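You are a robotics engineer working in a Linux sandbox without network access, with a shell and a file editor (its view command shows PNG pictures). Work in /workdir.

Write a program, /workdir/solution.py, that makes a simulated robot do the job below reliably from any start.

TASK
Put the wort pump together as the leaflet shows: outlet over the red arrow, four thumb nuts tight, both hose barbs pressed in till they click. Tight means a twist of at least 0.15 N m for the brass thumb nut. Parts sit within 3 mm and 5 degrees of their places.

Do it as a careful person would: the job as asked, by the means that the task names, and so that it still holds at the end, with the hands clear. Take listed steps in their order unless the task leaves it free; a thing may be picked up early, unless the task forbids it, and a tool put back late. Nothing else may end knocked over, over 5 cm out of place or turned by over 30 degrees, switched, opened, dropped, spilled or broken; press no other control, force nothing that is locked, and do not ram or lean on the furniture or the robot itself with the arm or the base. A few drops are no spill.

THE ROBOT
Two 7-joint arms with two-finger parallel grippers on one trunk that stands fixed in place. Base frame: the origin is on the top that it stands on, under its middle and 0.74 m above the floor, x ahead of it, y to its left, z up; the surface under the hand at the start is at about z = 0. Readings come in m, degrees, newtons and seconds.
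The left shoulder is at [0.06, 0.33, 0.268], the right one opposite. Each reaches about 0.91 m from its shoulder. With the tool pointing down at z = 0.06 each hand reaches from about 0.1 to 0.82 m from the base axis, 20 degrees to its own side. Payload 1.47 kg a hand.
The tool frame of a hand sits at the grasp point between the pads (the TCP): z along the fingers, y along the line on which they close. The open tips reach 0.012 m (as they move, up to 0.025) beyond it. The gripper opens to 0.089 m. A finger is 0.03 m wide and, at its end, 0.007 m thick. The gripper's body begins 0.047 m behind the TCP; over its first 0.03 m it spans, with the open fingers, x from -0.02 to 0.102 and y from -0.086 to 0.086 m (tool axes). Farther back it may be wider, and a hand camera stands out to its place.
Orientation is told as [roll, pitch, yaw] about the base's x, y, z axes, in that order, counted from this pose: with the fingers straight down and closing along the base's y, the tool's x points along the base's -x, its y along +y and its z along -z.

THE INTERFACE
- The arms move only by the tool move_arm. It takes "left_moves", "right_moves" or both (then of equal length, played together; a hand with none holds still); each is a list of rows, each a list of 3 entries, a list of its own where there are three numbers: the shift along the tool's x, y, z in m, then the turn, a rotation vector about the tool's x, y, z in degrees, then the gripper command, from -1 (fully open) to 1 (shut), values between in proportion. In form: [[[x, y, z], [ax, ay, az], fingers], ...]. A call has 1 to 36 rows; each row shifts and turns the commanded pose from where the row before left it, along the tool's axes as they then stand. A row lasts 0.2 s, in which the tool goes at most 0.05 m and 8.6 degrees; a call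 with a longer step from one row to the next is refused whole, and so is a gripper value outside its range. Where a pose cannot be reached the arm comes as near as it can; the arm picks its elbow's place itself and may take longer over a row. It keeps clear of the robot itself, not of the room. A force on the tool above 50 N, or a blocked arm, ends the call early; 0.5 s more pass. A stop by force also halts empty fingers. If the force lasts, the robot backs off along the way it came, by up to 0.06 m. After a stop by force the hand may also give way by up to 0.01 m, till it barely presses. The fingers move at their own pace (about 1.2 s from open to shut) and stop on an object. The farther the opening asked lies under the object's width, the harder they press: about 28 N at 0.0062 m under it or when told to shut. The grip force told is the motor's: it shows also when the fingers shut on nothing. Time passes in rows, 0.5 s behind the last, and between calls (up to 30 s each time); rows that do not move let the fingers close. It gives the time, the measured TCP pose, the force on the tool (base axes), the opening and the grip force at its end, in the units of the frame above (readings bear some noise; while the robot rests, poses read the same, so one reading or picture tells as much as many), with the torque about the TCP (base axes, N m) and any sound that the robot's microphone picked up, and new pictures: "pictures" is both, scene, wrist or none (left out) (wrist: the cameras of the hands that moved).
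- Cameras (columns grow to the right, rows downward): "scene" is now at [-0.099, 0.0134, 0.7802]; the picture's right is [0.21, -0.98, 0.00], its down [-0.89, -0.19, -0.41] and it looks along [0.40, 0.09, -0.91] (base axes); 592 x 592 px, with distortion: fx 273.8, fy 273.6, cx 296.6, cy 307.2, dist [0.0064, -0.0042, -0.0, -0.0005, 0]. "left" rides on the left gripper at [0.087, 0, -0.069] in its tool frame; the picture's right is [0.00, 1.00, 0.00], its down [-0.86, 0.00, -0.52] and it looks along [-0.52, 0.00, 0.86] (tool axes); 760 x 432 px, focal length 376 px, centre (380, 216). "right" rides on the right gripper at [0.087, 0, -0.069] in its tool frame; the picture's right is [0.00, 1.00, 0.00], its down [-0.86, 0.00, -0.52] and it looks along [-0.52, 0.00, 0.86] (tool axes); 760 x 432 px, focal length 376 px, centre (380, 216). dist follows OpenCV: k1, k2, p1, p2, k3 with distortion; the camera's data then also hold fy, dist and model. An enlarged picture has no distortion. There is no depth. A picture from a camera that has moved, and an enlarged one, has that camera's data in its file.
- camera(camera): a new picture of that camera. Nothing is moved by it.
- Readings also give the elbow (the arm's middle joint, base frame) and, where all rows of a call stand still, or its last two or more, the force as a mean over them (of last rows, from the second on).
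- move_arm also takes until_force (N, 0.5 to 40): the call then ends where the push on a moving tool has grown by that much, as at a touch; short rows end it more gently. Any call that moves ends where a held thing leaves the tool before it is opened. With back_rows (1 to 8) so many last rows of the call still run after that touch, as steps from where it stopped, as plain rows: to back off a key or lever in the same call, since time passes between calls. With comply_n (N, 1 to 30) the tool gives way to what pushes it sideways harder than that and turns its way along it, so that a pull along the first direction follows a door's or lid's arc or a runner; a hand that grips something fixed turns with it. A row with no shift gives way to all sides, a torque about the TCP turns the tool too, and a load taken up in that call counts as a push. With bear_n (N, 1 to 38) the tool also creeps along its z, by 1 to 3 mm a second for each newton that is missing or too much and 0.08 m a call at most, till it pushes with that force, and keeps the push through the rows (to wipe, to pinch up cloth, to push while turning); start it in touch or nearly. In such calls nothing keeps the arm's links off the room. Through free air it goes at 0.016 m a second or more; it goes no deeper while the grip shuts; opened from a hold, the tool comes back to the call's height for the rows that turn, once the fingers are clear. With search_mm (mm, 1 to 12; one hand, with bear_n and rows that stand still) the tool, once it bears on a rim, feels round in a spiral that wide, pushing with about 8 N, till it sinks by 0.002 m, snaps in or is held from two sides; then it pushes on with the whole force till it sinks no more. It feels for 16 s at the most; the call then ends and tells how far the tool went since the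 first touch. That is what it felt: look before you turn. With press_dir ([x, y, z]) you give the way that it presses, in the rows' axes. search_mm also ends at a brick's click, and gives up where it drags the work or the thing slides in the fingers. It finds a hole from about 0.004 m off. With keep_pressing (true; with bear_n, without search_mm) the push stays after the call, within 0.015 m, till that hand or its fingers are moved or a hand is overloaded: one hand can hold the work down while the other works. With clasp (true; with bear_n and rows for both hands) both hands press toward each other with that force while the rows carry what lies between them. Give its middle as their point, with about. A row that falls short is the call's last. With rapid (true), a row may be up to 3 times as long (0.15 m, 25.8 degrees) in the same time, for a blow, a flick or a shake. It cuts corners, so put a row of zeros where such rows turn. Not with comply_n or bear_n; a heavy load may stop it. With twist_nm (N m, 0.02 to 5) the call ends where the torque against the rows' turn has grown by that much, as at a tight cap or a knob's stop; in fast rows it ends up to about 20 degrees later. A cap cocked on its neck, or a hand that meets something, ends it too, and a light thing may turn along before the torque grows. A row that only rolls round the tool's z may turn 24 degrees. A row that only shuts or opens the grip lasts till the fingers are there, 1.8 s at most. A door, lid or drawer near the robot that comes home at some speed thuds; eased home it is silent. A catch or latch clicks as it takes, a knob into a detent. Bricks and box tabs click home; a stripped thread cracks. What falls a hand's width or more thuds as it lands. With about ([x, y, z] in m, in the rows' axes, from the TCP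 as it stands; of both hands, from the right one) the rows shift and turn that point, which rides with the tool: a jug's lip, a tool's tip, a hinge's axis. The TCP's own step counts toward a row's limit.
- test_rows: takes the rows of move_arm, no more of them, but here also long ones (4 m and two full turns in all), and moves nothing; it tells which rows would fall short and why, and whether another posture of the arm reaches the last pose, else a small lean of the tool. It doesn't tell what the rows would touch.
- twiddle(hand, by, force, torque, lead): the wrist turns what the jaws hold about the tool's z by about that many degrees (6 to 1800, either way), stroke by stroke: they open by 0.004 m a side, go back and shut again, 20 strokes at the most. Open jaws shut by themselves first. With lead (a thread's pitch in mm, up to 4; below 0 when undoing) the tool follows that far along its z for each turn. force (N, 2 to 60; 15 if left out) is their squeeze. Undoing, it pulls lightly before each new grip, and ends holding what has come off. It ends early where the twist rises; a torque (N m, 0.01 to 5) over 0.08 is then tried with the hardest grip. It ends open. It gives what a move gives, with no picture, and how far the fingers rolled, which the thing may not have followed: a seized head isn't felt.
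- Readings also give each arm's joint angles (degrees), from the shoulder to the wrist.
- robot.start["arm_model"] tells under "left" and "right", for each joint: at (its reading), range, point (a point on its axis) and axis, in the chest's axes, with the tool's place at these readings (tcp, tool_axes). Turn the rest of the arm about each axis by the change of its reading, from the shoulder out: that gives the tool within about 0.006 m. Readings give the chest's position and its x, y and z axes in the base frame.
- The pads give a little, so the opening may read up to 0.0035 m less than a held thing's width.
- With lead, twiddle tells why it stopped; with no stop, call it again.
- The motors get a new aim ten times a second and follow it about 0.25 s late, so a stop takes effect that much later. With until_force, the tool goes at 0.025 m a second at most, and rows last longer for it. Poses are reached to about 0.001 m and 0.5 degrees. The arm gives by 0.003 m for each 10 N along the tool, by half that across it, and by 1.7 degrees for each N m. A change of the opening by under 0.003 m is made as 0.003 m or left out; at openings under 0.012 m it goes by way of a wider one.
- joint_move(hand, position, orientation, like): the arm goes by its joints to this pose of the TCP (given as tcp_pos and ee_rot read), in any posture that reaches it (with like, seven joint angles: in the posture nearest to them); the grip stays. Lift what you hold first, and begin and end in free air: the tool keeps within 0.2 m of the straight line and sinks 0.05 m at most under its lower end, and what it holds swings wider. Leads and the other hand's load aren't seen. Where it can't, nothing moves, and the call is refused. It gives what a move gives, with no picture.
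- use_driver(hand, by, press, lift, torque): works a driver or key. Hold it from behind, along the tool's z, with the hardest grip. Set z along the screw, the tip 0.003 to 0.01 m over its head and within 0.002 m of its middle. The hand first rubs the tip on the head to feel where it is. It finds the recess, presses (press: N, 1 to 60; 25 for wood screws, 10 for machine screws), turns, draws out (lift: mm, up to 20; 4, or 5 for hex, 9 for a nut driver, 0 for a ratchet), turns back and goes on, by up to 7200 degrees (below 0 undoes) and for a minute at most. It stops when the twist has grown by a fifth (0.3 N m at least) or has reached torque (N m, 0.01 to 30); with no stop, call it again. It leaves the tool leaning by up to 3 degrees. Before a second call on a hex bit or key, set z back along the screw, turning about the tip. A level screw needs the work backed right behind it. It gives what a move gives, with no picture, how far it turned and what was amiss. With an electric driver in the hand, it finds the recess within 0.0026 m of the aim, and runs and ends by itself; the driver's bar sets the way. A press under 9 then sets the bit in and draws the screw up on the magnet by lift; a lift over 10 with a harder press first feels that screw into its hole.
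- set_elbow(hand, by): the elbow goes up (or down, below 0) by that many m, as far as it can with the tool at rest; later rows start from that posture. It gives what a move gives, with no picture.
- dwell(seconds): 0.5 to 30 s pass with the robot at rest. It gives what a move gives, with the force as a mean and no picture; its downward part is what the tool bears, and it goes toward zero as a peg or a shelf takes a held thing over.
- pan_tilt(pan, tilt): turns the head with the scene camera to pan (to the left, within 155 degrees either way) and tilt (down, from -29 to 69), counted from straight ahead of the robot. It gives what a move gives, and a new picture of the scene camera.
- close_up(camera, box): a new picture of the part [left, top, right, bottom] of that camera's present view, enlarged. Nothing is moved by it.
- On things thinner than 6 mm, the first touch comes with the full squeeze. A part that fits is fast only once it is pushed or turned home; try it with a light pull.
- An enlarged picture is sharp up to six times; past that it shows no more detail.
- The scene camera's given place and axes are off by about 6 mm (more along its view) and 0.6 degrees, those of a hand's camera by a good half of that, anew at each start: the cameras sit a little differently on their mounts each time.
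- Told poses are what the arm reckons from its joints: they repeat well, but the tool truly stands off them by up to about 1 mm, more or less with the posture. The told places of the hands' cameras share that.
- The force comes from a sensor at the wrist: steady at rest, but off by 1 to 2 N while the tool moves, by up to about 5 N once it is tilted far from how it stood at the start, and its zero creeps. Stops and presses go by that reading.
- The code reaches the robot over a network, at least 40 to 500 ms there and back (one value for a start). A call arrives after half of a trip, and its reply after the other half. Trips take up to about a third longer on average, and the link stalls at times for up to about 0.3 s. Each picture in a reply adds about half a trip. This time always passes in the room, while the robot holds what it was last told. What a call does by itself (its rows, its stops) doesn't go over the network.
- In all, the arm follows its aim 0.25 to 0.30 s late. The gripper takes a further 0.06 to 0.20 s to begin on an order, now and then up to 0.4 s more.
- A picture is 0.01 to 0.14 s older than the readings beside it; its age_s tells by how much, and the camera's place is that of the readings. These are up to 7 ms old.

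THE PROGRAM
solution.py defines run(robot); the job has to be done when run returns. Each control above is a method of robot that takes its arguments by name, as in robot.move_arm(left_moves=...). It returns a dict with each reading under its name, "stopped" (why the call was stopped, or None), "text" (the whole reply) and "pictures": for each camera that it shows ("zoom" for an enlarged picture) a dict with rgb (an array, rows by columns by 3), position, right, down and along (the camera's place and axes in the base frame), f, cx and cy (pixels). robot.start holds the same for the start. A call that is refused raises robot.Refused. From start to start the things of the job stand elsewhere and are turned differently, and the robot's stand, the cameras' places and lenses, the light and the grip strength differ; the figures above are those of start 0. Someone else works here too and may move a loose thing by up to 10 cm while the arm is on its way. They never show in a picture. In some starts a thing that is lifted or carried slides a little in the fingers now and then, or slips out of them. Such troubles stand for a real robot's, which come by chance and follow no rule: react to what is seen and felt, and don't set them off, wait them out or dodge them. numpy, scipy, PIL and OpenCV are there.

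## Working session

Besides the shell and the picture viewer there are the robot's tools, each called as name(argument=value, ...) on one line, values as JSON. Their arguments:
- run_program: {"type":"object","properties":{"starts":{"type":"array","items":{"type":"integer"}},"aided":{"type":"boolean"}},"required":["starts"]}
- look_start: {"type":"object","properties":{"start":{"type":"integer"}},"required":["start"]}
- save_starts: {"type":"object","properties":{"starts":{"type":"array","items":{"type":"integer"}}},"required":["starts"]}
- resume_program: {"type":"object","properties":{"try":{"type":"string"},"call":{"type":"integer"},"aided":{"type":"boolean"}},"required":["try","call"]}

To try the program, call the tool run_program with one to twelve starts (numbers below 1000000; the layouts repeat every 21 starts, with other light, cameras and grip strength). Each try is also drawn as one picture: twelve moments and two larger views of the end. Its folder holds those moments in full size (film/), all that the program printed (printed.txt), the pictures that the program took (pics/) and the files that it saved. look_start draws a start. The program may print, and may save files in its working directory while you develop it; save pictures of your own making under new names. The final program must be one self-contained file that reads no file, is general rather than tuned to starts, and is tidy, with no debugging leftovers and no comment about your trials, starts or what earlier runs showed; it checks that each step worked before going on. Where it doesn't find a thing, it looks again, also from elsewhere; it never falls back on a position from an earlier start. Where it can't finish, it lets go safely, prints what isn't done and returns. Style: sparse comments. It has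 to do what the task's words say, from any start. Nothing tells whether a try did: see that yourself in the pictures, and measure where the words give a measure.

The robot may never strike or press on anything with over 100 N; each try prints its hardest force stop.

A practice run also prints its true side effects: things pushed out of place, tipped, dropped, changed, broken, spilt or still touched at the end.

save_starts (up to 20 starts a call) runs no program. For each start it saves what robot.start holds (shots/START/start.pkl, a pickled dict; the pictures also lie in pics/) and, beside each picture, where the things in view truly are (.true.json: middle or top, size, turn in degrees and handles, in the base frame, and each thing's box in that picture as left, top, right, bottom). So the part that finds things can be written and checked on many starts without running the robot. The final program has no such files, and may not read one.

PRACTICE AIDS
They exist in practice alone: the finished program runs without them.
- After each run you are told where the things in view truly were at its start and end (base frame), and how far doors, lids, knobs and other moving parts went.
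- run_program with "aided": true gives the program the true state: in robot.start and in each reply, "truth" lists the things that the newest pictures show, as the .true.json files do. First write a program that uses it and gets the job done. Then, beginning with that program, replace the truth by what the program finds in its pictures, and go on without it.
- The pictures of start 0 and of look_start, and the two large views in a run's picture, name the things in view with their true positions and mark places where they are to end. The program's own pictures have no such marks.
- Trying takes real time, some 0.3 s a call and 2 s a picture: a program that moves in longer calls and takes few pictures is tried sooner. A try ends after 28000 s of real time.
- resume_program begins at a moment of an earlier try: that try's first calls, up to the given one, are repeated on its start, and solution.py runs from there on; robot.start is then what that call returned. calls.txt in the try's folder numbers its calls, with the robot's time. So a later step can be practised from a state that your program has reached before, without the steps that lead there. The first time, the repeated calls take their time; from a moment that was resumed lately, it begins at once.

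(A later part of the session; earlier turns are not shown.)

```bash
cd /workdir; cat src/90_job.py
```

```text
# ---------------------------------------------------------------- the job

@dataclass
class Step:
    """A part, its seat on the motor, and the heights above that where it meets its guide and where it comes to rest."""
    kind: str
    seat_mm: tuple
    entry: float
    proud: float = 0.0
    part: Part = None
    turned: float = 0.0
    clicks: int = 0

    @property
    def rest(self):
        return frame(p=np.array(self.seat_mm) / 1000 + self.proud * UP)


def leaflet_steps():
    return [Step("housing", (0, 0, 66), 0.043), Step("shaft", (0, 0, 69), 0.012), Step("washer", (0, 0, 78), 0.039),
            Step("impeller", (0, 0, 83), 0.034), Step("washer", (0, 0, 106), 0.011), Step("seal", (0, 0, 106), 0.006),
            *(Step("sleeve", (x, y, 94), 0.037) for x, y in STUDS_MM), Step("cover", (0, 0, 112), 0.019),
            *(Step("nut", (x, y, 120), 0.011, 0.006) for x, y in STUDS_MM),
            Step("blue barb", (0, 0, 128), 0.012, 0.0015), Step("red barb", (62, 0, 104), 0.012, 0.0015)]


def is_tight(twists):
    """The pads ride over the knurl at about 0.2 N m and readings are noisy: a lower twist has to show more often."""
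    peak = np.mean(sorted(twists)[-3:])
    return twists[-1] > 0.245 or len(twists) >= 10 and peak > 0.2 or len(twists) >= 24 and peak > 0.175


TRIES = 14
NUT_PITCH = 0.001
BARB_PUSHES = (24, 33)
SHAFT_LEAN = 0.0012


class Job(Handler):
    def __init__(self, robot):
        super().__init__(robot)
        self.steps = leaflet_steps()

    def persist(self, action, *arguments):
        """Try an action till it works, choosing the arms' ways more freely each time."""
        for tried in range(TRIES):
            self.variety, self.spare = min(0.04 * tried, 0.3), max(1 - tried / 3, 0.0)
            try:
                return action(*arguments)
            except Exception as why:
                dbg("SETBACK", why, "" if isinstance(why, Setback) else _tb.format_exc())
                if tried == TRIES - 1:
                    raise
                print(f"Trying again: {why}.")

    def do(self, step):
        self.dead_ends, self.daring, step.clicks = [], 0.0, self.clicks
        self.persist(self.advance, step)

    def advance(self, step):
        if self.stale:
            self.resurvey()
        if step.part is None:
            self.mount(step)
        if step.turned < 500:
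            self.confirm(step)
        if step.kind == "nut":
            self.tighten(step)
        elif step.proud:
            self.press_home(step)

    # ---- bringing a part to its seat

    def mount(self, step):
        hand = self.holder(step)
        if not hand and step.kind == "cover" and not self.perched:
            self.straighten_shaft()
        hand = hand or self.fetch(step.kind, step.rest)
        try:
            self.insert(hand, step)
            self.deliver(step, self.let_go(hand, self.motor.T @ step.rest))
        except Setback:
            near = self.astray.get(step.kind, (np.zeros(3),))[0]
            if not hand.load and np.linalg.norm((near - (self.motor.T @ step.rest)[:3, 3])[:2]) < 0.02:
                self.deliver(step, Part(step.kind, self.motor.T @ step.rest))
            raise

    def deliver(self, step, part):
        step.part, part.seat = part, step.rest
        self.parts.append(part)

    def holder(self, step):
        """The hand that holds a part which it can seat, if there is one. Any other load is put aside."""
        for hand in [hand for hand in self.hands if hand.load]:
            self.check_load(hand)
            if (hand.load.kind == step.kind and hand.hold.failures < 2
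                    and self.ways_to_seat(hand, step.kind, hand.hold, step.rest)):
                return hand
            self.put_aside(hand)
        return None

    def fetch(self, kind, seat):
        """Get a part of this kind into a hand that can seat it."""
        for _ in range(5):
            self.search(kind)
            parts, known = self.loose(kind)[:self.wanted(kind)], {}
            parts = [part for part in parts if part in self.perched and self.variety < 0.25] or parts
            plans = [(way, part, None) for part in parts for way in [self.direct_plan(part, seat, known)] if way]
            for part in parts:
                plan = None if plans else self.relay_plan(part, seat, known)
                plans += [(plan[0], part, plan[1])] if plan else []
            if not plans:
                self.make_room(parts)
                continue
            way, part, layover = max(plans, key=lambda plan: plan[0].merit)
            dbg("plan", kind, part.middle.round(3), round(part.tilt), way.hand.name, "lean", round(way.hold.lean), "merit", round(way.merit, 2), layover is not None)
            if not way.hand.calibrated:
                self.calibrate(way.hand)
                continue
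            self.take(part, way)
            if layover is None:
                return way.hand
            self.set_down(way.hand, [layover])
        raise Setback(f"the {kind} could not be brought to the pump")

    def make_room(self, parts):
        """Where none of these parts can be fetched: make sure how they lie, else move one or its neighbour."""
        for part in parts:
            if not part.located:
                part.doubtful = True
                return
        for part in parts:
            moved, way, push = *self.clearing_plan(part), None
            if not way and part not in self.perched:
                moved, way, push = part, *self.nudging_plan(part)
            if not way:
                part.doubtful = True
                continue
            dbg("room", moved.kind, way.hand.name, push)
            if moved.doubtful:
                self.settle_doubts(moved.kind)
            elif not way.hand.calibrated:
                self.calibrate(way.hand)
            elif push is not None:
                self.daring = min(self.daring + 0.003, 0.009)
                self.nudge(part, way, push)
            else:
                self.take(moved, way)
                self.put_aside(way.hand)
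            return
        self.daring = min(self.daring + 0.0045, 0.009)
        raise Setback(f"no way to take the {parts[0].kind}")

    def hover(self, hand, step):
        """Bring the held part over its seat, and measure how it is held."""
        for _ in range(3):
            ways = self.ways_to_seat(hand, step.kind, hand.hold, step.rest)
            if not ways:
                break
            self.travel(hand, ways[0].postures[0], ways[0].postures[1:])
            if not self.measure_load(hand):
                return ways[0]
        hand.hold.failures += 1
        raise Setback(f"no way to seat the {step.kind} as it is held")

    def insert(self, hand, step):
        way, entry = self.hover(hand, step), step.entry - step.proud
        height = hand.aim[2, 3]
        try:
            if self.pump_in_view(hand) and self.pump_shows(hand, hand.aim) > 0.2:
                self.sight_pump(hand)
            else:
                self.peek(hand)
            place = self.motor.T @ step.rest
            if step.kind in ("washer", "impeller"):
                place = shifted(place, self.shaft_lean(hand))
            tool = nearest_turn(step.kind, place, hand.hold, self.pose(hand))
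            self.glide(hand, shifted(tool, (entry + 0.004) * UP), 0.005)
            self.lower(hand, tool, way.drop, entry)
        except Setback:
            self.withdraw(hand, height)
            raise

    def shaft_in(self, view):
        """How well the tip of the shaft shows in a view, and how far it stands off the pump's axis."""
        shaft = next(part for part in self.fitted if part.kind == "shaft")
        view = view.behind(self.around(shaft))
        T = align(view, shaft.shape, shaft.T, 0.003)[1]
        share, T = fit(view, shaft.shape, T, (0.002, 0.002, 0, 0, 0, 0), reach=0.0008)
        dbg("shaft", round(share, 2), ((T - shaft.T)[:3, 3] * 1000).round(2))
        keep(view, shaft.shape, T, "shaft")
        return share > 0.4, (T - shaft.T)[:3, 3] * (share > 0.4)

    def shaft_lean(self, hand):
        view = self.look(hand, apply(self.motor.T, (0, 0, 0.11)), 0.04)
        return self.shaft_in(view.behind(self.load_solids(hand, 0.001)))[1]

    def straighten_shaft(self):
        """The cover's socket only finds a shaft that stands about straight, so nip its tip if it leans."""
        for _ in range(2):
            hand = self.face_pump(self.motor)
            self.sight_pump(hand)
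            lean = self.shaft_lean(hand)
            if np.linalg.norm(lean) < SHAFT_LEAN:
                return
            way = self.nipping_plan(lean)
            with self.down_at(way, NIP_OPEN) as tool:
                self.glide(way.hand, tool, 0.004, touch=0.002)
                self.line(way.hand, opening=0)

    def lower(self, hand, tool, drop, entry):
        """Bring the part down to within drop of its seat, feeling for the way wherever it catches."""
        kind, goal = hand.load.kind, shifted(tool, (drop - 0.001 if drop else -0.002) * UP)
        enough = np.clip(entry - drop - 0.0006, -0.0002, 0.005 if entry > 0.03 else 0.0024) + 0.003 * (kind == "seal")
        misses, before = 0, np.inf

        def gap():
            self.check_load(hand)
            dbg("lowered", kind, ((self.pose(hand) - tool)[:3, 3] * 1000).round(1), "drop", round(drop, 4))
            return self.pose(hand)[2, 3] - tool[2, 3] - drop

        while misses < 3:
            self.line(hand, goal, step=0.003, until_force=6)
            left = gap()
            if left > max(enough, before - 0.001):
                self.line(hand, bear_n=6 if "barb" in kind else 9, search_mm=3, press_dir=(-tool[2, :3]).tolist())
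                before, left = left, gap()
                goal[:2, 3] = self.pose(hand)[:2, 3]
                if left > max(enough, before - 0.0015):
                    misses, goal[:2, 3] = misses + 1, tool[:2, 3] + self.random.normal(0, 0.0005, 2)
                    self.line(hand, shifted(hand.aim, 0.003 * UP))
                    self.line(hand, frame(goal[:3, :3], (*goal[:2, 3], hand.aim[2, 3])), step=0.001, until_force=6)
                elif drop and left < -0.002:
                    self.line(hand, goal, step=0.003)
            if left < enough:
                return
            before = left
        raise Setback(f"the {kind} does not go down to its seat")

    def withdraw(self, hand, height):
        """Lift the part off the pump again; where it sticks, leave it there to be taken anew."""
        if not hand.load:
            self.line(hand, opening=self.width(hand) + SEAT_PLAY)
        above = shifted(hand.aim, max(height - hand.aim[2, 3], 0) * UP)
        stopped = self.line(hand, above, step=0.005, until_force=12)["stopped"]
        self.check_load(hand)
        if hand.load:
            hand.hold.failures += 1
        if hand.load and stopped:
            self.parts.append(self.let_go(hand, self.pose(hand) @ hand.hold.T))
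            self.parts[-1].doubtful = True

    def face_pump(self, part, anew=False):
        """A hand whose camera looks at the pump, and at this part of it."""
        hand = min(self.hands, key=lambda hand: np.linalg.norm(hand.aim[:3, 3] - part.middle))
        if not anew and hand.calibrated and self.pump_in_view(hand) and hand.aim[2, 3] < 0.3:
            return hand
        hand = self.face(apply(self.motor.T, (0, 0, 0.11)), 0.17, (10, 25), part.halo())
        if not hand:
            raise Setback("no camera can look at the pump")
        return hand

    def shows_seated(self, hand, step):
        part = step.part
        view = self.look(hand, apply(self.motor.T, (0, 0, 0.11)), 0.14)
        try:
            self.move_motor(self.match_pump(view, self.doubt))
        except Setback:
            return False
        if part.kind == "impeller":
            orange = colour_masks(view)["orange"][1][silhouette(view, part.solids())]
            return orange.any() and orange.mean() > 0.15 and self.shaft_in(view)[0]
        view = view.behind(self.around(part))
        heights = np.arange(0, step.entry + 0.004, 0.002)
        matches = [align(view, part.shape, shifted(part.T, z * UP), 0)[0] for z in heights]
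        dbg("confirm", step.kind, np.round(matches, 2).tolist())
        keep(view, part.shape, part.T, "confirm")
        seated = max(matches[:2])
        if part.kind == "seal":
            return seated > max(0.85, matches[3] / 0.84)
        return seated > max(0.4, 0.96 * max(matches))

    def confirm(self, step):
        """Make sure by pictures that the part is on its seat. If it is not, it counts as loose again."""
        part = step.part
        for _ in range(3):
            if any(self.shows_seated(self.face_pump(part, anew), step) for anew in (False, True)):
                break
            found, seat = self.locate(part), self.motor.T @ step.rest
            off = apply(inverse(seat), part.middle) - part.shape.middle
            askew = angle_between(part.T, seat) if part.shape.symmetry == 360 else part.tilt
            if part.kind in ("impeller", "seal"):
                down = abs(off[2]) < 0.006
            else:
                down = -0.002 - step.proud < off[2] < 0.0025 and askew < 5
            if not (found and down and np.hypot(*off[:2]) < 0.0032):
                step.part = part.seat = None
                if not found:
                    self.miss(part)
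                raise Setback(f"the {step.kind} is not on its seat")
            normal, part.T = part.T[:3, 2], seat
            if part.kind != "seal" or askew < 2.5:
                break
            self.tamp(part, -unit(normal * (1, 1, 0)))
        self.stale = False

    def tamp(self, seal, outward):
        """Press down the side of the seal that stands high."""
        way = self.pressing_plan(seal, SEAL_RIM * outward)
        with self.down_at(way, 0) as tool:
            self.line(way.hand, shifted(tool, 0.006 * UP - 0.002 * outward))
            self.line(way.hand, shifted(tool, -0.006 * UP + 0.002 * outward), step=0.001, until_force=7)
        self.line(way.hand, opening=NUT_OPEN)

    # ---- fastening

    @contextmanager
    def down_at(self, way, opening):
        """Go to just above the way's end, give that end as the hand reckons it from there, and leave it afterwards."""
        hand, end = way.hand, apply(inverse(self.motor.T), way.tool[:3, 3])
        if not hand.calibrated:
            self.calibrate(hand)
        self.line(hand, opening=opening)
        self.travel(hand, way.postures[0], way.postures[1:])
        self.sight_pump(hand)
        tool = frame(way.tool[:3, :3], apply(self.motor.T, end))
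        self.line(hand, shifted(tool, 0.025 * UP))
        try:
            yield tool
        finally:
            self.line(hand, opening=opening)
            self.rise(hand)

    def seated(self, step):
        step.proud = 0.0
        step.part.seat = step.rest
        self.move_motor(self.motor.T)

    def tighten(self, step):
        way, span = self.screwing_plan(step.part)
        dbg("screw", way.hand.name, span, round(way.merit, 2), way.postures[1].round(), way.postures[-1].round())
        with self.down_at(way, NUT_OPEN) as tool:
            self.glide(way.hand, tool, 0.004)
            self.screw(way.hand, step, span)
        self.seated(step)

    def roll(self, hand, by, pace, **options):
        """Turn the held nut, following its thread."""
        count, lead = int(np.ceil(by / pace)), 1.3 * NUT_PITCH / 360
        rows = [[[0, 0, lead * by / count], [0, 0, by / count], 1]] * count
        return self.play(hand, rows, hand.aim @ frame(yawed(by), (0, 0, lead * by)), **options)

    def can_roll(self, hand, by):
        rows = [[[0, 0, 0], [0, 0, 24], grip_for(hand.opening)]] * int(by // 24)
        return "fall short" not in self.call("test_rows", **{hand.name + "_moves": rows})["text"]

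    def regrip(self, hand, home, rolled):
        """Open, roll back to the start of the stroke, and shut again."""
        back, count = (inverse(hand.aim) @ home)[:3, 3], int(abs(rolled) // 24.01) + 1
        still, opened = [0, 0, 0], grip_for(NUT_OPEN)
        rows = [[(yawed(rolled * i / count) @ back / count).tolist(), [0, 0, -rolled / count], opened]
                for i in range(count)]
        self.play(hand, [[still, still, opened], *rows, [still, still, 1]], home)

    def screw(self, hand, step, span):
        """Turn the nut stroke by stroke: fast till it is nearly down, slowly till it is snug, then bit by bit."""
        while span > 48 and not self.can_roll(hand, span):
            span -= 48
        home, thread = hand.aim, 360 * step.proud / NUT_PITCH
        rolled, twists, at_rest = 0.0, [], [self.read(hand, "wrist_torque")[2]]
        step.turned = min(step.turned, thread)
        self.line(hand, opening=0)
        while step.turned < thread + 800 and len(twists) < 45:
            if rolled > span - 6:
                self.regrip(hand, home, rolled)
                rolled = 0.0
                at_rest.append(self.read(hand, "wrist_torque")[2])
            if not self.holds(hand, GRIPS["nut"][0]):
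                raise Setback("the jaws did not close on the nut")
            free, snug = thread - 100 - step.turned, bool(twists)
            if snug:
                self.roll(hand, 6, 6)
            else:
                by, pace = (min(span - rolled, free), 24) if free > 12 else (span - rolled, 8)
                snug = bool(self.roll(hand, by, pace, twist_nm=0.12)["stopped"])
            now = wrap(heading((inverse(home) @ hand.aim)[:3, 0]) - span / 2) + span / 2
            step.turned, rolled = step.turned + now - rolled, min(now, span)
            twist = self.read(hand, "wrist_torque")[2] - np.median(at_rest)
            dbg("stroke", round(step.turned), snug, self.read(hand, "wrist_force"), round(twist, 2))
            if SHORT: return
            twists += [twist] * snug
            if twists and is_tight(twists):
                if step.turned < thread - 500:
                    raise Setback("the nut sticks before it is down")
                return
            if len(twists) > 8 and max(twists) < 0.1:
                twists = []
        raise Setback("the nut turns without getting tight")

    def press_home(self, step):
        """Push the barb in with the shut fingers till it clicks."""
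        way = self.pressing_plan(step.part)
        hand = way.hand
        with self.down_at(way, 0) as tool:
            self.line(hand, shifted(tool, 0.012 * UP))
            if not self.line(hand, shifted(tool, -0.012 * UP), step=0.003, until_force=4)["stopped"]:
                raise Setback(f"the {step.kind} is not there to be pressed")
            for force in BARB_PUSHES:
                self.play(hand, [[[0, 0, 0], [0, 0, 0], 1]] * 6, hand.aim, bear_n=force,
                          press_dir=(-tool[2, :3]).tolist())
                dbg("press", force, ((self.pose(hand) - tool)[:3, 3] * 1000).round(1), self.clicks - step.clicks)
                if self.clicks > step.clicks:
                    break
            else:
                raise Setback(f"the {step.kind} did not click")
        self.line(hand, opening=NUT_OPEN)
        self.seated(step)

    def stand_down(self):
        for hand in self.hands:
            if hand.load:
                self.put_aside(hand)
        self.park_both()


def run(robot):
    job = Job(robot)
    undone = list(job.steps)
    try:
        job.persist(job.survey)
        while undone:
            job.do(undone[0])
            undone.pop(0)
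    except Exception as why:
        print(f"Giving up: {why}. Not done: {', '.join(step.kind for step in undone)}.")
    try:
        job.persist(job.stand_down)
    except Exception as why:
        print(f"The arms could not be put away: {why}.")
    if not undone:
        print("The pump is assembled.")
```

```bash
cd /workdir; cat src/50_rig.py
```

```text
# ---------------------------------------------------------------- the robot

SWIVELS = (0, -35, 35)
CARRY_STEP, CARRY_TURN = 0.025, 7.0


class Setback(Exception):
    """A step did not work; it may be tried again."""


class NoWay(Setback):
    """No route was found, and the arm has not moved."""


def grip_for(opening):
    return float(np.interp(opening, (0, 0.0079, 0.022, 0.0446, 0.067, FULL_OPEN), (1, 0.8, 0.5, 0, -0.5, -1)))


class Hand:
    def __init__(self, name, start):
        self.name = name
        self.arm = Arm(start["arm_model"][name], np.array(start["chest position"]))
        self.focal = start["pictures"][name]["f"]
        self.picture_size = np.array(start["pictures"][name]["rgb"].shape[1::-1])
        self.aim = None
        self.opening = FULL_OPEN
        self.mount = np.eye(4)
        self.calibrated = False
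        self.load = None
        self.hold = None


class Rig:
    """Motion and cameras, with the obstacles that are known so far."""

    def __init__(self, robot):
        self.robot, self.state = robot, robot.start
        self.hands = [Hand(name, robot.start) for name in HANDS]
        for hand in self.hands:
            hand.aim = self.pose(hand)
        self.room, self.parts, self.clutter = [], [], 0.15
        self.fallen, self.astray = set(), {}
        self.head_mount = np.eye(4)
        self.dead_ends, self.clicks = [], 0
        self.variety, self.daring, self.spare, self.random = 0.0, 0.0, 1.0, np.random.default_rng(0)

    def call(self, control, **arguments):
        reply = getattr(self.robot, control)(**arguments)
        if "left_tcp_pos" in reply:
            self.state = reply
            self.clicks += "snap" in reply["text"] or "click" in reply["text"]
        return reply

    def read(self, hand, what):
        return np.array(self.state[f"{hand.name}_{what}"], float)

    def pose(self, hand):
        R = Rotation.from_euler("xyz", self.read(hand, "ee_rot"), degrees=True).as_matrix()
        return frame(R @ FINGERS_DOWN, self.read(hand, "tcp_pos"))

    def joints(self, hand):
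        return self.read(hand, "joint angles")

    def width(self, hand):
        return float(self.read(hand, "width"))

    def other(self, hand):
        return self.hands[hand is self.hands[0]]

    def solids(self, exact=None):
        """All obstacles, with a margin beside the loose parts except the one named exact. Daring cuts the room's."""
        solids = [solid.at(np.eye(4), -self.daring) for solid in self.room] + CAMERA_MAST
        for part in self.parts:
            margin = 0.002 * (part.seat is None and part is not exact)
            solids += [solid.at(shifted(part.T, -margin * UP), margin) for solid in part.shape.solids]
        return solids

    @contextmanager
    def without(self, part):
        parts, self.parts = self.parts, [other for other in self.parts if other is not part]
        try:
            yield
        finally:
            self.parts = parts

    def count(self, kind):
        return sum(part.kind == kind for part in self.parts)

    def miss(self, part):
        """Note that a part is not where it was, and has to be looked for near there."""
        self.parts = [other for other in self.parts if other is not part]
        if self.count(part.kind) < COUNTS[part.kind]:
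            self.fallen.add(part.kind)
            self.astray[part.kind] = part.middle, self.count(part.kind) + 1

    def balls(self, hand):
        """The hand as it is now; the last ball stands for what it holds."""
        balls = hand_balls(max(self.width(hand), hand.opening))
        if hand.load:
            shape = hand.load.shape
            middle = apply(hand.hold.T, shape.middle)
            balls = np.vstack([balls, [*middle, np.hypot(1.6 * shape.radius, shape.height / 2)]])
        return balls

    def body(self, hand, q=None):
        return arm_balls(hand.arm, self.joints(hand)[None] if q is None else q, self.balls(hand))

    # ---- moves

    def play(self, hand, rows, goal, **options):
        """Run rows that lead to the goal frame."""
        reply = self.call("move_arm", **{hand.name + "_moves": rows}, **options)
        now = self.pose(hand)
        lost = np.linalg.norm(now[:3, 3] - goal[:3, 3]) > 0.0025 or angle_between(now, goal) > 1.2
        hand.aim = now if reply["stopped"] or lost or "bear_n" in options else goal
        return reply

    def line(self, hand, goal=None, opening=None, step=0.035, **options):
        """Move the tool straight to the goal frame."""
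        goal = hand.aim if goal is None else goal
        hand.opening = hand.opening if opening is None else min(opening, FULL_OPEN)
        shift = goal[:3, 3] - hand.aim[:3, 3]
        spin = Rotation.from_matrix(goal[:3, :3] @ hand.aim[:3, :3].T).as_rotvec()
        count = int(np.clip(np.ceil(max(np.linalg.norm(shift) / step, np.degrees(np.linalg.norm(spin)) / 7)), 1, 36))
        rows, grip = [], grip_for(hand.opening)
        for i in range(count):
            R = Rotation.from_rotvec(spin * i / count).as_matrix() @ hand.aim[:3, :3]
            rows.append([(R.T @ shift / count).tolist(), np.degrees(R.T @ spin / count).tolist(), grip])
        return self.play(hand, rows, goal, **options)

    def glide(self, hand, goal, step, touch=0.0):
        """A move in which nothing should be touched, unless within that much of the goal."""
        stopped = self.line(hand, goal, step=step, until_force=7)["stopped"]
        self.check_load(hand)
        if np.linalg.norm(self.pose(hand)[:3, 3] - goal[:3, 3]) > (touch if stopped else 0.004):
            self.dead_ends.append(goal)
            raise Setback(f"the {hand.name} hand did not get where it should")

    def rise(self, hand):
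        self.line(hand, shifted(hand.aim, 0.04 * UP), step=0.01)
        self.line(hand, shifted(hand.aim, 0.03 * UP))

    def holds(self, hand, width):
        return width - 0.0048 < self.width(hand) < width + 0.0018 and self.read(hand, "finger_force") > 8

    def check_load(self, hand):
        """Make sure that the hand still holds its part."""
        if hand.load and not self.holds(hand, hand.hold.width):
            self.call("dwell", seconds=0.5)
            if not self.holds(hand, hand.hold.width):
                part, hand.load.T = hand.load, self.pose(hand) @ hand.hold.T
                hand.load = hand.hold = None
                self.miss(part)
                raise Setback(f"the {part.kind} has left the {hand.name} hand")

    def gaps(self, hand):
        """A function that gives for each posture the gaps around the arm, and its height above the clutter."""
        balls, solids, other = self.balls(hand), self.solids() + [TABLE], self.body(self.other(hand))

        def measure(q):
            centres, radii = self.body(hand, q)
            return np.c_[(*arm_gaps(hand.arm, q, balls, solids, other),
                          (centres[..., 2] - radii)[:, 6:].min(1) - self.clutter)]

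        return measure

    def swing(self, hand, q, splits=2):
        start = self.joints(hand)
        T = hand.arm.forward(q)[2][0]
        angles = Rotation.from_matrix(T[:3, :3] @ FINGERS_DOWN).as_euler("xyz", degrees=True)
        try:
            reply = self.call("joint_move", hand=hand.name, position=T[:3, 3].tolist(),
                              orientation=angles.tolist(), like=q.tolist())
        except self.robot.Refused as why:
            if not splits:
                self.dead_ends.append(T)
                raise Setback(f"the {hand.name} arm refused a move: {why}")
            self.swing(hand, (start + q) / 2, splits - 1)
            return self.swing(hand, q, splits - 1)
        hand.aim = self.pose(hand) if reply["stopped"] else T
        self.check_load(hand)
        if reply["stopped"]:
            raise Setback(f"the {hand.name} arm stopped: {reply['stopped']}")

    def carry(self, hand, q):
        """Take a load gently along the way of a joint move, by rows, where the arm can keep to that way."""
        arm, start = hand.arm, self.joints(hand)
        shares = np.linspace(0, 1, 40)
        tools = arm.forward(start + shares[:, None] * (q - start))[2]
        along = np.cumsum([0] + [max(np.linalg.norm((B - A)[:3, 3]) / CARRY_STEP, angle_between(A, B) / CARRY_TURN)
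                                 for A, B in zip(tools, tools[1:])])
        shares = np.interp(np.linspace(0, along[-1], int(along[-1]) + 2), along, shares)[1:]
        planned = start + shares[:, None] * (q - start)
        tools, postures, rows = arm.forward(planned)[2], [start[None]], []
        for before, tool in zip([hand.aim, *tools], tools):
            posture, reached = arm.solve(tool[None], postures[-1])
            move = inverse(before) @ tool
            if not reached[0] or angle_between(before, tool) > 8.5:
                return
            postures.append(posture)
            rows.append([move[:3, 3].tolist(), Rotation.from_matrix(move[:3, :3]).as_rotvec(degrees=True).tolist(), 1])
        gaps = self.gaps(hand)
        if len(rows) <= 36 and (gaps(np.vstack(postures[1:])) > np.minimum(gaps(planned), 0.025) - 0.006).all():
            stopped = self.play(hand, rows, tools[-1])["stopped"]
            self.check_load(hand)
            if stopped:
                raise Setback(f"the {hand.name} arm stopped: {stopped}")

    def travel(self, hand, q, then=()):
        """Go to a posture by way of free air, with the other arm out of the way of it and of those after it."""
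        postures = [*np.linspace(self.joints(hand), q, 6)[1:], *then]
        try:
            self.make_way(hand, postures, 0.09)
        except NoWay:
            self.park(hand)
            postures = [*np.linspace(self.joints(hand), q, 6)[1:], *then]
            self.make_way(hand, postures, 0.09)
        route = self.route(hand, q, (0.025,))
        if route is None:
            with suppress(NoWay):
                self.make_way(hand, postures, 0.3)
        self.follow(hand, q, route)

    def route(self, hand, q, rooms):
        routes = (find_route(hand.arm, self.joints(hand), q, self.gaps(hand), room, self.random) for room in rooms)
        return next((route for route in routes if route), None)

    def follow(self, hand, q, route=None):
        if np.abs(q - self.joints(hand)).max() < 1:
            return
        route = route or self.route(hand, q, (0.025, 0.015, 0.008))
        if route is None:
            self.dead_ends.append(hand.arm.forward(q)[2][0])
            raise NoWay(f"no free way for the {hand.name} arm")
        for stop in route:
            start = self.joints(hand)
            change = np.abs(stop - start)
            pieces = change.max() // 50 if hand.load else change[:6].max() // 70
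            for posture in np.linspace(start, stop, int(pieces) + 2)[1:]:
                if hand.load:
                    self.carry(hand, posture)
                if not hand.load or np.abs(posture - self.joints(hand)).max() > 5 or self.off(hand, posture):
                    self.swing(hand, posture)

    def off(self, hand, q):
        tool = hand.arm.forward(q)[2][0]
        return np.linalg.norm((tool - hand.aim)[:3, 3]) > 0.002 or angle_between(tool, hand.aim) > 1

    def rests(self, hand):
        """Folded postures high above the bench, turned to various sides, that keep clear of the room."""
        q = np.array([(hand.arm.sense * turned, -45, 0, 115, 0, 110, 0) for turned in range(-120, 121, 15)], float)
        q[:, 6] = np.clip(self.joints(hand)[6], -120, 120)
        centres, radii = self.body(hand, q)
        return q[gap_to_solids(centres[:, 6:], radii[6:], self.room + CAMERA_MAST) > 0.035]

    def park(self, hand):
        rests = self.rests(hand)
        self.follow(hand, rests[np.argmin(np.abs(rests[:, 0]))])

    def park_both(self):
        try:
            for hand in self.hands:
                self.park(hand)
        except NoWay:
            for hand in self.hands[::-1]:
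                self.park(hand)

    def make_way(self, hand, postures, room):
        """Turn the idle arm away, if it leaves less than this room around these postures of the working one."""
        idle = self.other(hand)
        centres, radii = self.body(hand, np.array(postures))
        options = np.vstack([self.joints(idle), self.rests(idle)])
        bodies, other_radii = self.body(idle, options)
        gaps = np.array([gap_between(centres, radii, b[None, 5:], other_radii[5:]).min() for b in bodies])
        if gaps[0] > min(room, gaps.max() - 0.005):
            return
        present = gap_between(bodies, other_radii, *self.body(hand))
        merit = np.minimum(gaps, room + 0.03) - 1e-4 * np.abs(options[:, 0]) - (present < 0.02)
        self.follow(idle, options[1 + np.argmax(merit[1:])])

    def leeway(self, hand, q, balls, solids):
        """For each posture the room around the links, that around the hand, and the degrees left to the joints."""
        centres, radii = self.body(self.other(hand))
        column = centres[:, :5], radii[:5] + self.spare * np.array([0, 0, 0, 0.005, 0.025])
        slack = np.c_[q - hand.arm.low, hand.arm.high - q, q[:, 3] - 18].min(1)
        return (*(gaps.min(1) for gaps in arm_gaps(hand.arm, q, balls, solids, column)), slack)

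    def reach(self, hand, tools, balls, rise=0.0, back=0.0, exact=None):
        """For each tool frame, the merit of the best way to it, and the postures at that way's start and end.

        The way comes along the tool for the length back, and then straight down by rise."""
        tools, arm = np.asarray(tools), hand.arm
        merits, ways = np.full(len(tools), -np.inf), np.zeros((len(tools), 2, 7))
        solids = self.solids(exact) + [TABLE]
        above = frame(p=UP * rise) @ tools
        behind = above @ frame(p=(0, 0, -back))
        free = np.linalg.norm(tools[:, :2, 3] - arm.base[:2], axis=1) < 1.0
        for stage in (tools, above, (above + behind) / 2):
            free &= gap_to_solids(placed_balls(stage, balls), balls[:, 3], solids) > 0
        index, upper = arm.postures(behind[free], SWIVELS) if free.any() else ([], None)
        if not len(index):
            return merits, ways
        index = np.flatnonzero(free)[index]
        lower, reached = arm.solve(tools[index], upper)
        links, fingers, slack = np.min([self.leeway(hand, q, balls, solids) for q in (upper, lower)], 0)
        merit = (10 * np.minimum(links, 0.04) + 30 * np.minimum(fingers, 0.008) + 0.012 * np.minimum(slack, 20)
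                 - 0.002 * np.abs(upper[:, 2]) - 0.0006 * np.abs(upper - self.joints(hand)).max(1)
                 + self.variety * self.random.uniform(-1, 1, len(upper)))
        for end in self.dead_ends:
            merit -= [0.4 * any(np.linalg.norm((T - end)[:3, 3]) < 0.035 and angle_between(T, end) < 20
                                for T in (tools[k], behind[k])) for k in index]
        for k in np.flatnonzero(reached & (links > 0.006) & (fingers > -0.0003) & (slack > 4)):
            if merit[k] > merits[index[k]]:
                merits[index[k]], ways[index[k]] = merit[k], (upper[k], lower[k])
        return merits, ways

    # ---- cameras

    def blockers(self, hand=None):
        """What may stand between the bench and a hand's camera, or the head's."""
        things = self.room + CAMERA_MAST[:-1]
        for each in self.hands:
            centres, radii = self.body(each)
            count = 6 if each is hand else len(radii)
            things.append(Balls(centres[0, :count], radii[:count]))
        if hand:
            things += finger_solids(self.pose(hand), self.width(hand))
        return things

    def viewpoints(self, hand, target, distance, leans, points):
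        """Ways to aim a hand's camera at a target, the better the more of the points show: merits, postures, tools."""
        tools = np.array([frame(R, target - R @ (CAMERA_AT + distance * CAMERA_LOOK))
                          for lean in leans for R in (tool_axes(yaw, lean) for yaw in range(0, 360, 15))])
        merits, ways = self.reach(hand, tools, self.balls(hand) + (0, 0, 0, 0.012))
        if np.isfinite(merits).sum() < 8 and distance < 0.3:
            return self.viewpoints(hand, target, distance + 0.045, leans, points)
        blockers = self.room + CAMERA_MAST[:-1] + [solid for part in self.parts for solid in part.solids()]
        blockers += [Balls(centres[0, :5], radii[:5]) for centres, radii in map(self.body, self.hands)]
        shown = np.array([np.isfinite(merit) and 1 - hidden(blockers, apply(tool, CAMERA_AT), points).mean()
                          for merit, tool in zip(merits, tools)], float)
        good = shown > 0.5 * shown.max()
        return (merits + 2 * shown)[good], ways[good, 0], tools[good]

    def views_around(self, hand, target, span, viewpoints, count):
        """Enlarged pictures of a target from those of the viewpoints that lie far apart."""
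        merits, postures, tools = viewpoints
        sights = tools[:, :3, :3] @ CAMERA_LOOK
        apart = (np.array([[angle_between(A, B) for A in tools] for B in tools]) / 2
                 + np.degrees(np.arccos(np.clip(sights @ sights.T, -1, 1))))
        chosen, views = [int(np.argmax(merits))], []
        while len(chosen) < min(count, len(tools)):
            nearest = apart[chosen].min(0)
            chosen.append(int(np.argmax(np.where(nearest > 1, nearest + 100 * merits, -np.inf))))
        for k in sorted(chosen, key=lambda k: postures[k, 6]):
            with suppress(NoWay):
                self.travel(hand, postures[k])
                views.append(self.look(hand, target, span))
        if len(views) < max(len(chosen) - 1, 2):
            raise NoWay(f"the {hand.name} camera cannot get round to look")
        return views

    def look(self, hand, at=None, span=None):
        """A picture from a hand's camera, enlarged to show about span metres around a point if one is given."""
        if at is None:
            picture = self.call("camera", camera=hand.name)["pictures"][hand.name]
            return View(picture, hand.mount, self.blockers(hand))
        size, across = hand.picture_size, np.array([0, 1.0, 0])
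        camera = frame(np.c_[across, np.cross(CAMERA_LOOK, across), CAMERA_LOOK], CAMERA_AT)
        x, y, z = apply(inverse(self.pose(hand) @ camera @ hand.mount), at)
        z = max(z, 0.03)
        half = size / 2 / np.clip(size[1] * z / hand.focal / span, 1, 6)
        middle = np.clip(size / 2 + hand.focal * np.array([x, y]) / z, half, size - half)
        crop = [int(round(v)) for v in (*(middle - half), *(middle + half))]
        return View(self.call("close_up", camera=hand.name, box=crop)["pictures"]["zoom"], hand.mount,
                    self.blockers(hand))

    def look_from_head(self, whole, at, span):
        half = min(whole.size[0] / 2, span / 2 * whole.scale(at))
        middle = np.clip(whole.project(at), half, whole.size - half)
        crop = [int(round(v)) for v in (*(middle - half), *(middle + half))]
        return View(self.call("close_up", camera="scene", box=crop)["pictures"]["zoom"], self.head_mount,
                    self.blockers())

    def map_room(self, view, doubt):
        self.bench = find_bench(view)
        self.leaflet = find_leaflet(view, self.bench)
        depth, half = BENCH[0], BENCH[1] / 2
        wall = box((0, -3, -1), (1, 3, 2), 0.018 + doubt)
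        beside = [box((-depth, s * (half + 0.35) - 0.3, -1), (0, s * (half + 0.35) + 0.3, 0.24)) for s in (1, -1)]
        sheet = box((0, -LEAFLET_WIDTH / 2, -0.01), (0.1, LEAFLET_WIDTH / 2, LEAFLET_SLANT), 0.009 + doubt)
        self.room = [s.at(self.bench) for s in [wall] + beside] + [sheet.at(self.leaflet)]
```

```bash
cd /workdir; cat src/60_world.py; cat /tmp/t15.py; cat exp/off.py
```

```text
# ---------------------------------------------------------------- what lies where

LABEL = np.array([(x, y, 0.008) for x in np.linspace(0.048, 0.07, 8) for y in np.linspace(-0.02, 0.02, 12)])


def level(T, z=0.0):
    return frame(yawed(heading(T[:3, 0])), (T[0, 3], T[1, 3], z))


class World(Rig):
    """Keeps track of the parts."""

    def __init__(self, robot):
        super().__init__(robot)
        self.motor = self.board = None
        self.arrow_seen = self.stale = False
        self.barren = []
        self.doubt = 0.03

    @property
    def fitted(self):
        return [part for part in self.parts if part.seat is not None and part is not self.motor]

    @property
    def perched(self):
        """The loose parts that lie on the pump."""
        return [part for part in self.parts if part.seat is None and part.bottom > 0.05]

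    def wanted(self, kind):
        return COUNTS[kind] - sum(part.kind == kind for part in self.fitted)

    def loose(self, kind):
        return sorted((p for p in self.parts if p.kind == kind and p.seat is None), key=lambda p: -p.score)

    def around(self, part, margin=0.0):
        return [solid for other in self.parts if other is not part for solid in other.solids(margin)]

    def move_motor(self, T):
        for part in [self.motor] + self.fitted:
            part.T = T @ part.seat

    def note(self, view, hand=None):
        """Take in the loose parts that a view shows, and forget those that it shows to be gone."""
        known = [self.motor, self.board] + self.fitted
        seen = detect(view, [kind for kind in COUNTS if self.wanted(kind)], self.bench, known, self.fallen)
        view = view.behind(s for p in known for s in p.solids(0.003))
        for part in seen:
            part.score *= 1.3 if hand else 1
            part.doubtful = part.kind in self.fallen
        for old in [p for p in self.parts if p not in known]:
            twin = min(seen, key=lambda p: np.linalg.norm(p.middle - old.middle), default=None)
            same = twin and twin.kind == old.kind
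            near = max(0.025, 0.7 * max(2 * old.shape.radius, old.shape.height)) if same else 0.014
            if twin and np.linalg.norm(twin.middle - old.middle) < near:
                seen.remove(twin)
                if old.located or twin.score < (0.6 if hand else 1) * old.score:
                    continue
                if same and abs(twin.tilt - old.tilt) > 20:
                    twin.T = shifted(old.T, (twin.middle - old.middle) * (1, 1, 0))
                old.kind, old.shape, old.T, old.score = twin.kind, twin.shape, twin.T, twin.score
            elif (hand and view.contains(view.project(old.middle), 40) and view.outline(old.shape, old.T)[3] > 0.9
                  and align(view, old.shape, old.T, 0.012)[0] < LOOKS[old.kind][2] and not old.located):
                self.miss(old)
        self.parts += seen
        for kind in COUNTS:
            ranked = self.loose(kind)
            self.parts = [p for p in self.parts if p not in ranked[self.wanted(kind):]
                          or p.located or p.score > 0.7 * ranked[0].score]
        self.unseen &= ~view.shows(self.spots, 25)
        return view

    # ---- with the head's camera

    def find_large(self, whole, kind):
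        pixels = [p for mask in colour_masks(whole)[LOOKS[kind][0]] for p in blobs_of(whole, mask, 0.05)]
        for spot in [s for s in whole.hit(np.reshape(pixels, (-1, 2)), 0.03) if on_bench(self.bench, s)][:3]:
            found = detect(self.look_from_head(whole, spot, 0.42), [kind], self.bench)
            if found:
                return found[0]
        return None

    def overview(self, swivel=0):
        """Fold the arms away and take a picture of the bench with the head's camera."""
        self.park_both()
        pan = heading(apply(self.bench, (-0.45, 0, 0)) - self.robot.start["pictures"]["scene"]["position"])
        return View(self.call("pan_tilt", pan=pan + swivel, tilt=60)["pictures"]["scene"], self.head_mount)

    def scan(self, whole):
        return [self.note(self.look_from_head(whole, apply(self.bench, (x, y, 0)), 0.5))
                for x in (-0.22, -0.62) for y in (0.36, 0, -0.36)]

    def survey(self):
        """Find the room, the motor and the board, set the cameras right by them, and then find the parts."""
        self.parts, self.clutter, self.head_mount, self.arrow_seen = [], 0.15, np.eye(4), False
        self.map_room(View(self.robot.start["pictures"]["scene"]), 0.015)
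        whole = self.overview(self.random.uniform(-15, 15) if self.variety else 0)
        self.map_room(whole, 0.015)
        self.motor, self.board = self.find_large(whole, "motor"), self.find_large(whole, "board")
        if not (self.motor and self.board):
            raise Setback("the motor or the parts board is not to be seen")
        self.motor.seat, self.parts, self.clutter = np.eye(4), [self.motor, self.board], 0.06
        seen = self.landmarks()
        self.calibrate(min(self.hands, key=lambda hand: self.random.normal(0, self.variety)
                           + abs(np.linalg.norm(hand.arm.base - self.motor.T[:3, 3]) - 0.42)))
        self.calibrate_head(whole, seen if self.measure_board() else seen[:1])
        whole = self.overview()
        self.map_room(whole, 0.0)
        self.find_board(whole)
        grid = np.mgrid[-BENCH[0] + 0.02:-0.02:0.025, -BENCH[1] / 2 + 0.02:BENCH[1] / 2:0.025, 0.012:1]
        spots = apply(self.bench, grid.reshape(3, -1).T)
        room = gap_to_solids(spots[:, None], np.zeros(1), self.room + CAMERA_MAST + self.motor.solids())
        self.spots = spots[(room > 0.005) & np.all([np.linalg.norm(spots - h.arm.base, axis=1) > 0.07
                                                    for h in self.hands], 0)]
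        self.spots[self.board.solids()[0].distance(self.spots) < 0, 2] += BOARD_TOP
        self.unseen = np.ones(len(self.spots), bool)
        self.scan(whole)
        self.clutter, self.stale = 0.025, False

    def landmarks(self):
        return np.array([apply(self.motor.T, (0, 0, 0.06)), apply(self.board.T, (0, 0, BOARD_TOP))])

    def calibrate_head(self, whole, seen):
        """Find how the head's camera sits on its mount, from where it saw the landmarks."""
        spread = np.array([0.006, 0.006, 0.01, 0.6, 0.6, 0.6])

        def misses(x):
            truly = apply(inverse(whole.T @ nudged(np.eye(4), x * spread)), self.landmarks()[:len(seen)])
            pixels = whole.centre + whole.f * truly[:, :2] / truly[:, 2:]
            return np.r_[2 * (pixels - whole.project(seen)).ravel(), x]

        x = least_squares(misses, np.zeros(6)).x
        dbg("head", (seen - self.landmarks()[:len(seen)]).round(3).tolist(), x.round(1), misses(x)[:-6].round(1))
        self.head_mount = nudged(np.eye(4), x * spread)

    def find_board(self, whole):
        board = self.find_large(whole, "board")
        dbg("board again", board and (board.middle - self.board.middle).round(3))
        if board and np.linalg.norm(board.middle - self.board.middle) > 0.008:
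            self.parts = [p for p in self.parts
                          if p is self.board or self.board.solids()[0].distance(p.middle * (1, 1, 0)) > 0]
            self.board.T = board.T

    def resurvey(self):
        """Look over the bench again, since something is not where it was."""
        whole = self.overview(self.random.uniform(-8, 8))
        view, stack = self.look_from_head(whole, self.motor.middle, 0.42), Stack(self.fitted)
        match, T = max((align(view, stack, level(self.motor.T) @ frame(yawed(yaw)), 0.13)
                        for yaw in range(-42, 43, 6)), key=lambda trial: trial[0])
        T = fit(view, stack, T, yaw_spread(self.motor.shape, T), reach=0.004)[1]
        dbg("resurvey", round(match, 2), (T - self.motor.T)[:3, 3].round(3), round(angle_between(T, self.motor.T), 1))
        if match > 0.25 and (np.linalg.norm((T - self.motor.T)[:3, 3]) > 0.012 or angle_between(T, self.motor.T) > 4):
            self.move_motor(T)
        self.find_board(whole)
        self.stale, self.doubt = False, 0.03
        return self.scan(whole)

    # ---- with the hands' cameras

    def calibrate(self, hand):
        """Find how the hand's camera sits on its mount, from views of the motor from several sides."""
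        target, stack = apply(self.motor.T, (0, 0, 0.075)), Stack(self.fitted)
        hand.mount, hand.calibrated = np.eye(4), False
        viewpoints = self.viewpoints(hand, target, 0.25, (0, 30), self.motor.halo())
        if len(viewpoints[0]) < 4:
            raise Setback(f"the {hand.name} camera cannot look at the motor")
        views = self.views_around(hand, target, 0.21, viewpoints, 4)
        guesses = [self.match_pump(view, 0.04, np.linspace(-0.021, 0.021, 15)) for view in views]
        base = level(np.mean(guesses, 0))

        def motor(x):
            return nudged(base, x[6:])

        def place(x):
            return [v.T @ inverse(nudged(np.eye(4), x[:6])) @ inverse(v.T) @ motor(x) for v in views]

        spread = np.array([0.004, 0.004, 0.007, 0.4, 0.4, 0.4, 0.01, 0.01, 0.0004, 0.05, 0.05, 2])
        corners = box((-0.05, -0.05, 0.01), (0.05, 0.05, 0.11)).corners()
        start = least_squares(lambda x: np.r_[np.concatenate(
            [(apply(T, corners) - apply(G, corners)).ravel() / 0.001 for T, G in zip(place(x * spread), guesses)]), x],
            np.zeros(12)).x * spread
        x, share = adjust(stack, views, place, spread, (5, 4, 3, 2.5, 2, 2), start=start)
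        dbg("calibrated", hand.name, round(share, 2), (x[:6] * [1000, 1000, 1000, 1, 1, 1]).round(2), motor(x)[:3, 3].round(4))
        if share < 0.52 - self.variety:
            raise Setback(f"the {hand.name} camera's views of the motor do not agree")
        hand.mount = nudged(np.eye(4), x[:6])
        self.move_motor(motor(x))
        if not self.arrow_seen:
            self.find_arrow(views, place(x))
        hand.calibrated = True

    def find_arrow(self, views, frames):
        """Turn the motor's frame so that its x points to the red label."""
        red = np.zeros(2)
        for view, T in zip(views, frames):
            mask = colour_masks(view)["red"][0]
            for side in (0, 1):
                pixels = view.project(apply(T, LABEL @ yawed(180 * side)))
                u, v = np.round(pixels[view.contains(pixels)]).astype(int).T
                red[side] += mask[v, u].sum()
        if red.max() < 15 + 4 * red.min():
            raise Setback("the red arrow is not to be seen")
        self.arrow_seen = True
        self.move_motor(self.motor.T @ frame(yawed(180 * np.argmax(red))))

    def match_pump(self, view, reach, heights=(0,)):
        """The motor's frame as this view shows it."""
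        stack = Stack(self.fitted)
        view = view.behind(solid for part in self.perched for solid in part.solids())
        trials = [(match, *fit(view, stack, T, (0.003, 0.003, 0.002, 0.25, 0.25, 1.5), reach=0.002))
                  for match, T in (align(view, stack, level(self.motor.T, z), reach) for z in heights)]
        match, share, T = max(trials, key=lambda trial: trial[1])
        dbg("pump", round(match, 2), round(share, 2), ((T - self.motor.T)[:3, 3] * 1000).round(1), round(angle_between(T, self.motor.T), 2))
        keep(view, stack, T, "pump")
        if share < (0.3 if match > 0.2 else 0.45):
            self.stale = True
            raise Setback("the pump is not where it was")
        return T

    def face(self, target, distance, leans, points):
        """Aim the better placed hand's camera at a target, so that most of the points show. Gives that hand."""
        options = []
        for hand in self.hands:
            merits, postures, _ = self.viewpoints(hand, target, distance, leans, points)
            options += [(merits[k] + 0.6 * hand.calibrated, hand, postures[k]) for k in np.argsort(-merits)[:1]]
        for _, hand, q in sorted(options, key=lambda option: -option[0]):
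            with suppress(NoWay):
                self.travel(hand, q)
                return hand
        return None

    def measure_board(self):
        """Find the board closely, and tell whether that worked."""
        board = self.board
        hand = self.face(board.middle, 0.3, (15, 30), board.halo())
        if hand:
            view = self.look(hand).behind(self.motor.solids())
            share, T = fit(view, board.shape, align(view, board.shape, board.T, 0.045)[1],
                           yaw_spread(board.shape, board.T), reach=0.006)
            dbg("board", hand.name, round(share, 2), T[:3, 3].round(4))
            keep(view, board.shape, T, "board")
            if share > 0.3:
                board.T = T
        return hand and share > 0.3

    def inspect(self, target):
        """Look at the bench around a point."""
        near = self.spots[np.linalg.norm((self.spots - target)[:, :2], axis=1) < 0.12]
        unseen = self.spots[self.unseen & (np.linalg.norm((self.spots - target)[:, :2], axis=1) < 0.12)]
        hand = self.face(target, 0.3, (0, 15, 30, 50), np.vstack([[target] * 20, near[::4], unseen]))
        return [self.note(self.look(hand), hand)] if hand else []

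    def circle(self, part, distance, span, count):
        """Enlarged pictures of a part from several sides."""
        options = [(hand, self.viewpoints(hand, part.middle, distance, (-15, 0, 15, 50), part.halo()))
                   for hand in self.hands]
        hand, viewpoints = max(options, key=lambda option: len(option[1][0]) * (1 + option[0].calibrated))
        if len(viewpoints[0]) < 2:
            return []
        if not hand.calibrated:
            self.calibrate(hand)
        return self.views_around(hand, part.middle, span, viewpoints, count)

    def locate(self, part):
        """Find how a part lies, however that is; tell whether it is there at all."""
        size = part.shape.size
        views = [view.behind(self.around(part)) for view in self.circle(part, 0.14 + 0.8 * size, 1.2 * size + 0.05, 3)]
        T = triangulate(views, part.kind, part.middle) if views else None
        if T is None:
            return False
        part.T, part.score, part.doubtful, part.located = T, 1.2, False, True
        return not any(other.kind == part.kind and np.linalg.norm(other.middle - part.middle) < 0.011
                       for other in self.parts if other is not part)

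    # ---- searching

    def settle_doubts(self, kind):
        for part in [part for part in self.loose(kind) if part.doubtful]:
            if not self.locate(part) and (part.score < 0.6 or self.variety < 0.12):
                self.miss(part)
            part.doubtful, part.located = False, True

    def follow_up(self, kind, views, near, count):
        """Look closely at whatever in the views may be a fallen part of this kind, till that many are known."""
        self.settle_doubts(kind)
        places = [place for view in views if kind in self.fallen and self.count(kind) < count
                  for place in traces_of(view, kind, self.bench, self.parts)]
        tries = 0
        for place in sorted(places, key=lambda place: np.linalg.norm(place - near)):
            fresh = all(np.linalg.norm(place - other) > 0.025 for other in self.barren)
            if fresh and tries < 3 and self.count(kind) < count:
                part, tries = Part(kind, posed(kind, np.eye(3), place)), tries + 1
                dbg("trace", kind, place.round(3))
                if self.locate(part):
                    self.parts.append(part)
                else:
                    self.barren.append(place)

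    def search(self, kind):
        """Look for a part of this kind that has gone astray, and on till at least one loose one is known."""
        self.settle_doubts(kind)
        near, count = self.astray.get(kind, (self.motor.middle, 0))
        looks = [lambda: self.inspect(near * (1, 1, 0) + 0.012 * UP), self.resurvey,
                 lambda: self.circle(self.motor, 0.25, 0.24, 3)]
        for look in looks:
            if self.count(kind) < count:
                self.follow_up(kind, look(), near, count)
        self.astray.pop(kind, None)
        while self.unseen.any() and not self.loose(kind):
            spots = self.spots[self.unseen]
            crowd = (np.linalg.norm(spots[:, None] - spots, axis=2) < 0.08).sum(1)
            target = spots[np.argmax(0.005 * crowd * (not count) - np.linalg.norm(spots - near, axis=1))]
            dbg("inspect", kind, target.round(2), self.unseen.sum())
            self.unseen &= np.linalg.norm(self.spots - target, axis=1) > 0.04
            self.follow_up(kind, self.inspect(target), near, self.count(kind) + 1)
        if not self.loose(kind):
            self.unseen, self.barren = np.linalg.norm(self.spots - near, axis=1) < 0.4 + 4 * self.variety, []
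            self.fallen.add(kind)
            self.astray[kind] = near, self.count(kind) + 1
            raise Setback(f"no {kind} is to be seen")
exec(open('/tmp/t13.py').read().split('for i in range')[0])
np.set_printoptions(linewidth=200,suppress=True)
for i in range(11,15):
    nut=Part('nut',g.motor.T@g.steps[i].rest); nut.seat=g.steps[i].rest; g.spare=1
    print('seat',[[len(g.ways_to_seat(h,'nut',hold,nut.seat)) for hold in list(upright_holds(nut))[:7]] for h in g.hands]); g.parts.append(nut)
    for g.spare in (1,.67,.33,0):
        try: w,span=g.screwing_plan(nut); print(g.spare,w.hand.name,span,w.postures[[1,-1]].round().tolist()); break
        except Setback as e: pass
g.spare=1
for i in (15,16):
    p=Part(g.steps[i].kind,g.motor.T@g.steps[i].rest); p.seat=g.steps[i].rest
    print(p.middle.round(3),[[len(g.ways_to_seat(h,p.kind,hold,p.seat)) for hold in list(lying_holds(p))[:21:3]] for h in g.hands]); g.parts.append(p)
    w=g.pressing_plan(p); print(w.hand.name,w.merit,w.tool[:3,2].round(2),w.postures.round())
exec(open('/workdir/exp/lib.py').read())
def dbg(*a): pass
def keep(*a): pass
SHORT=False
def world(run,step,call=None):
    """Job restored from a snapshot, with the readings of a call"""
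    f=glob.glob(f'/workdir/runs/{run}/state_{step:02d}_*.pkl')[0]; d=pickle.load(open(f,'rb'))
    L=pickle.load(open(f'/workdir/runs/{run}/log.pkl','rb')); n=call or int(f.split('call')[1][:-4])
    st=d.pop('start'); g=Job.__new__(Job); g.robot=None; g.state=L['log'][n-1]['state']; g.hands=[]
    for hd in d.pop('hands'):
        h=Hand.__new__(Hand); h.__dict__.update(hd); h.arm=Arm(st['arm_model'][h.name],np.array(st['chest position'])); h.load=h.hold=None; g.hands.append(h)
    g.parts=[]
    for e in d.pop('parts'):
        p=Part(e['kind'],e['T']); p.__dict__.update(e); g.parts.append(p)
    g.motor,g.board=[next(p for p in g.parts if p.kind==k) for k in('motor','board')]
    g.room=[]
    for e in d.pop('room'): s=Solid.__new__(Solid); s.__dict__.update(e); g.room.append(s)
    g.daring=0; g.spare=1; g.clutter,g.dead_ends,g.fallen,g.astray=0.025,[],set(),{}
    g.steps=leaflet_steps(); d.pop('step'); g.__dict__.update(d); return g,L['log']
```

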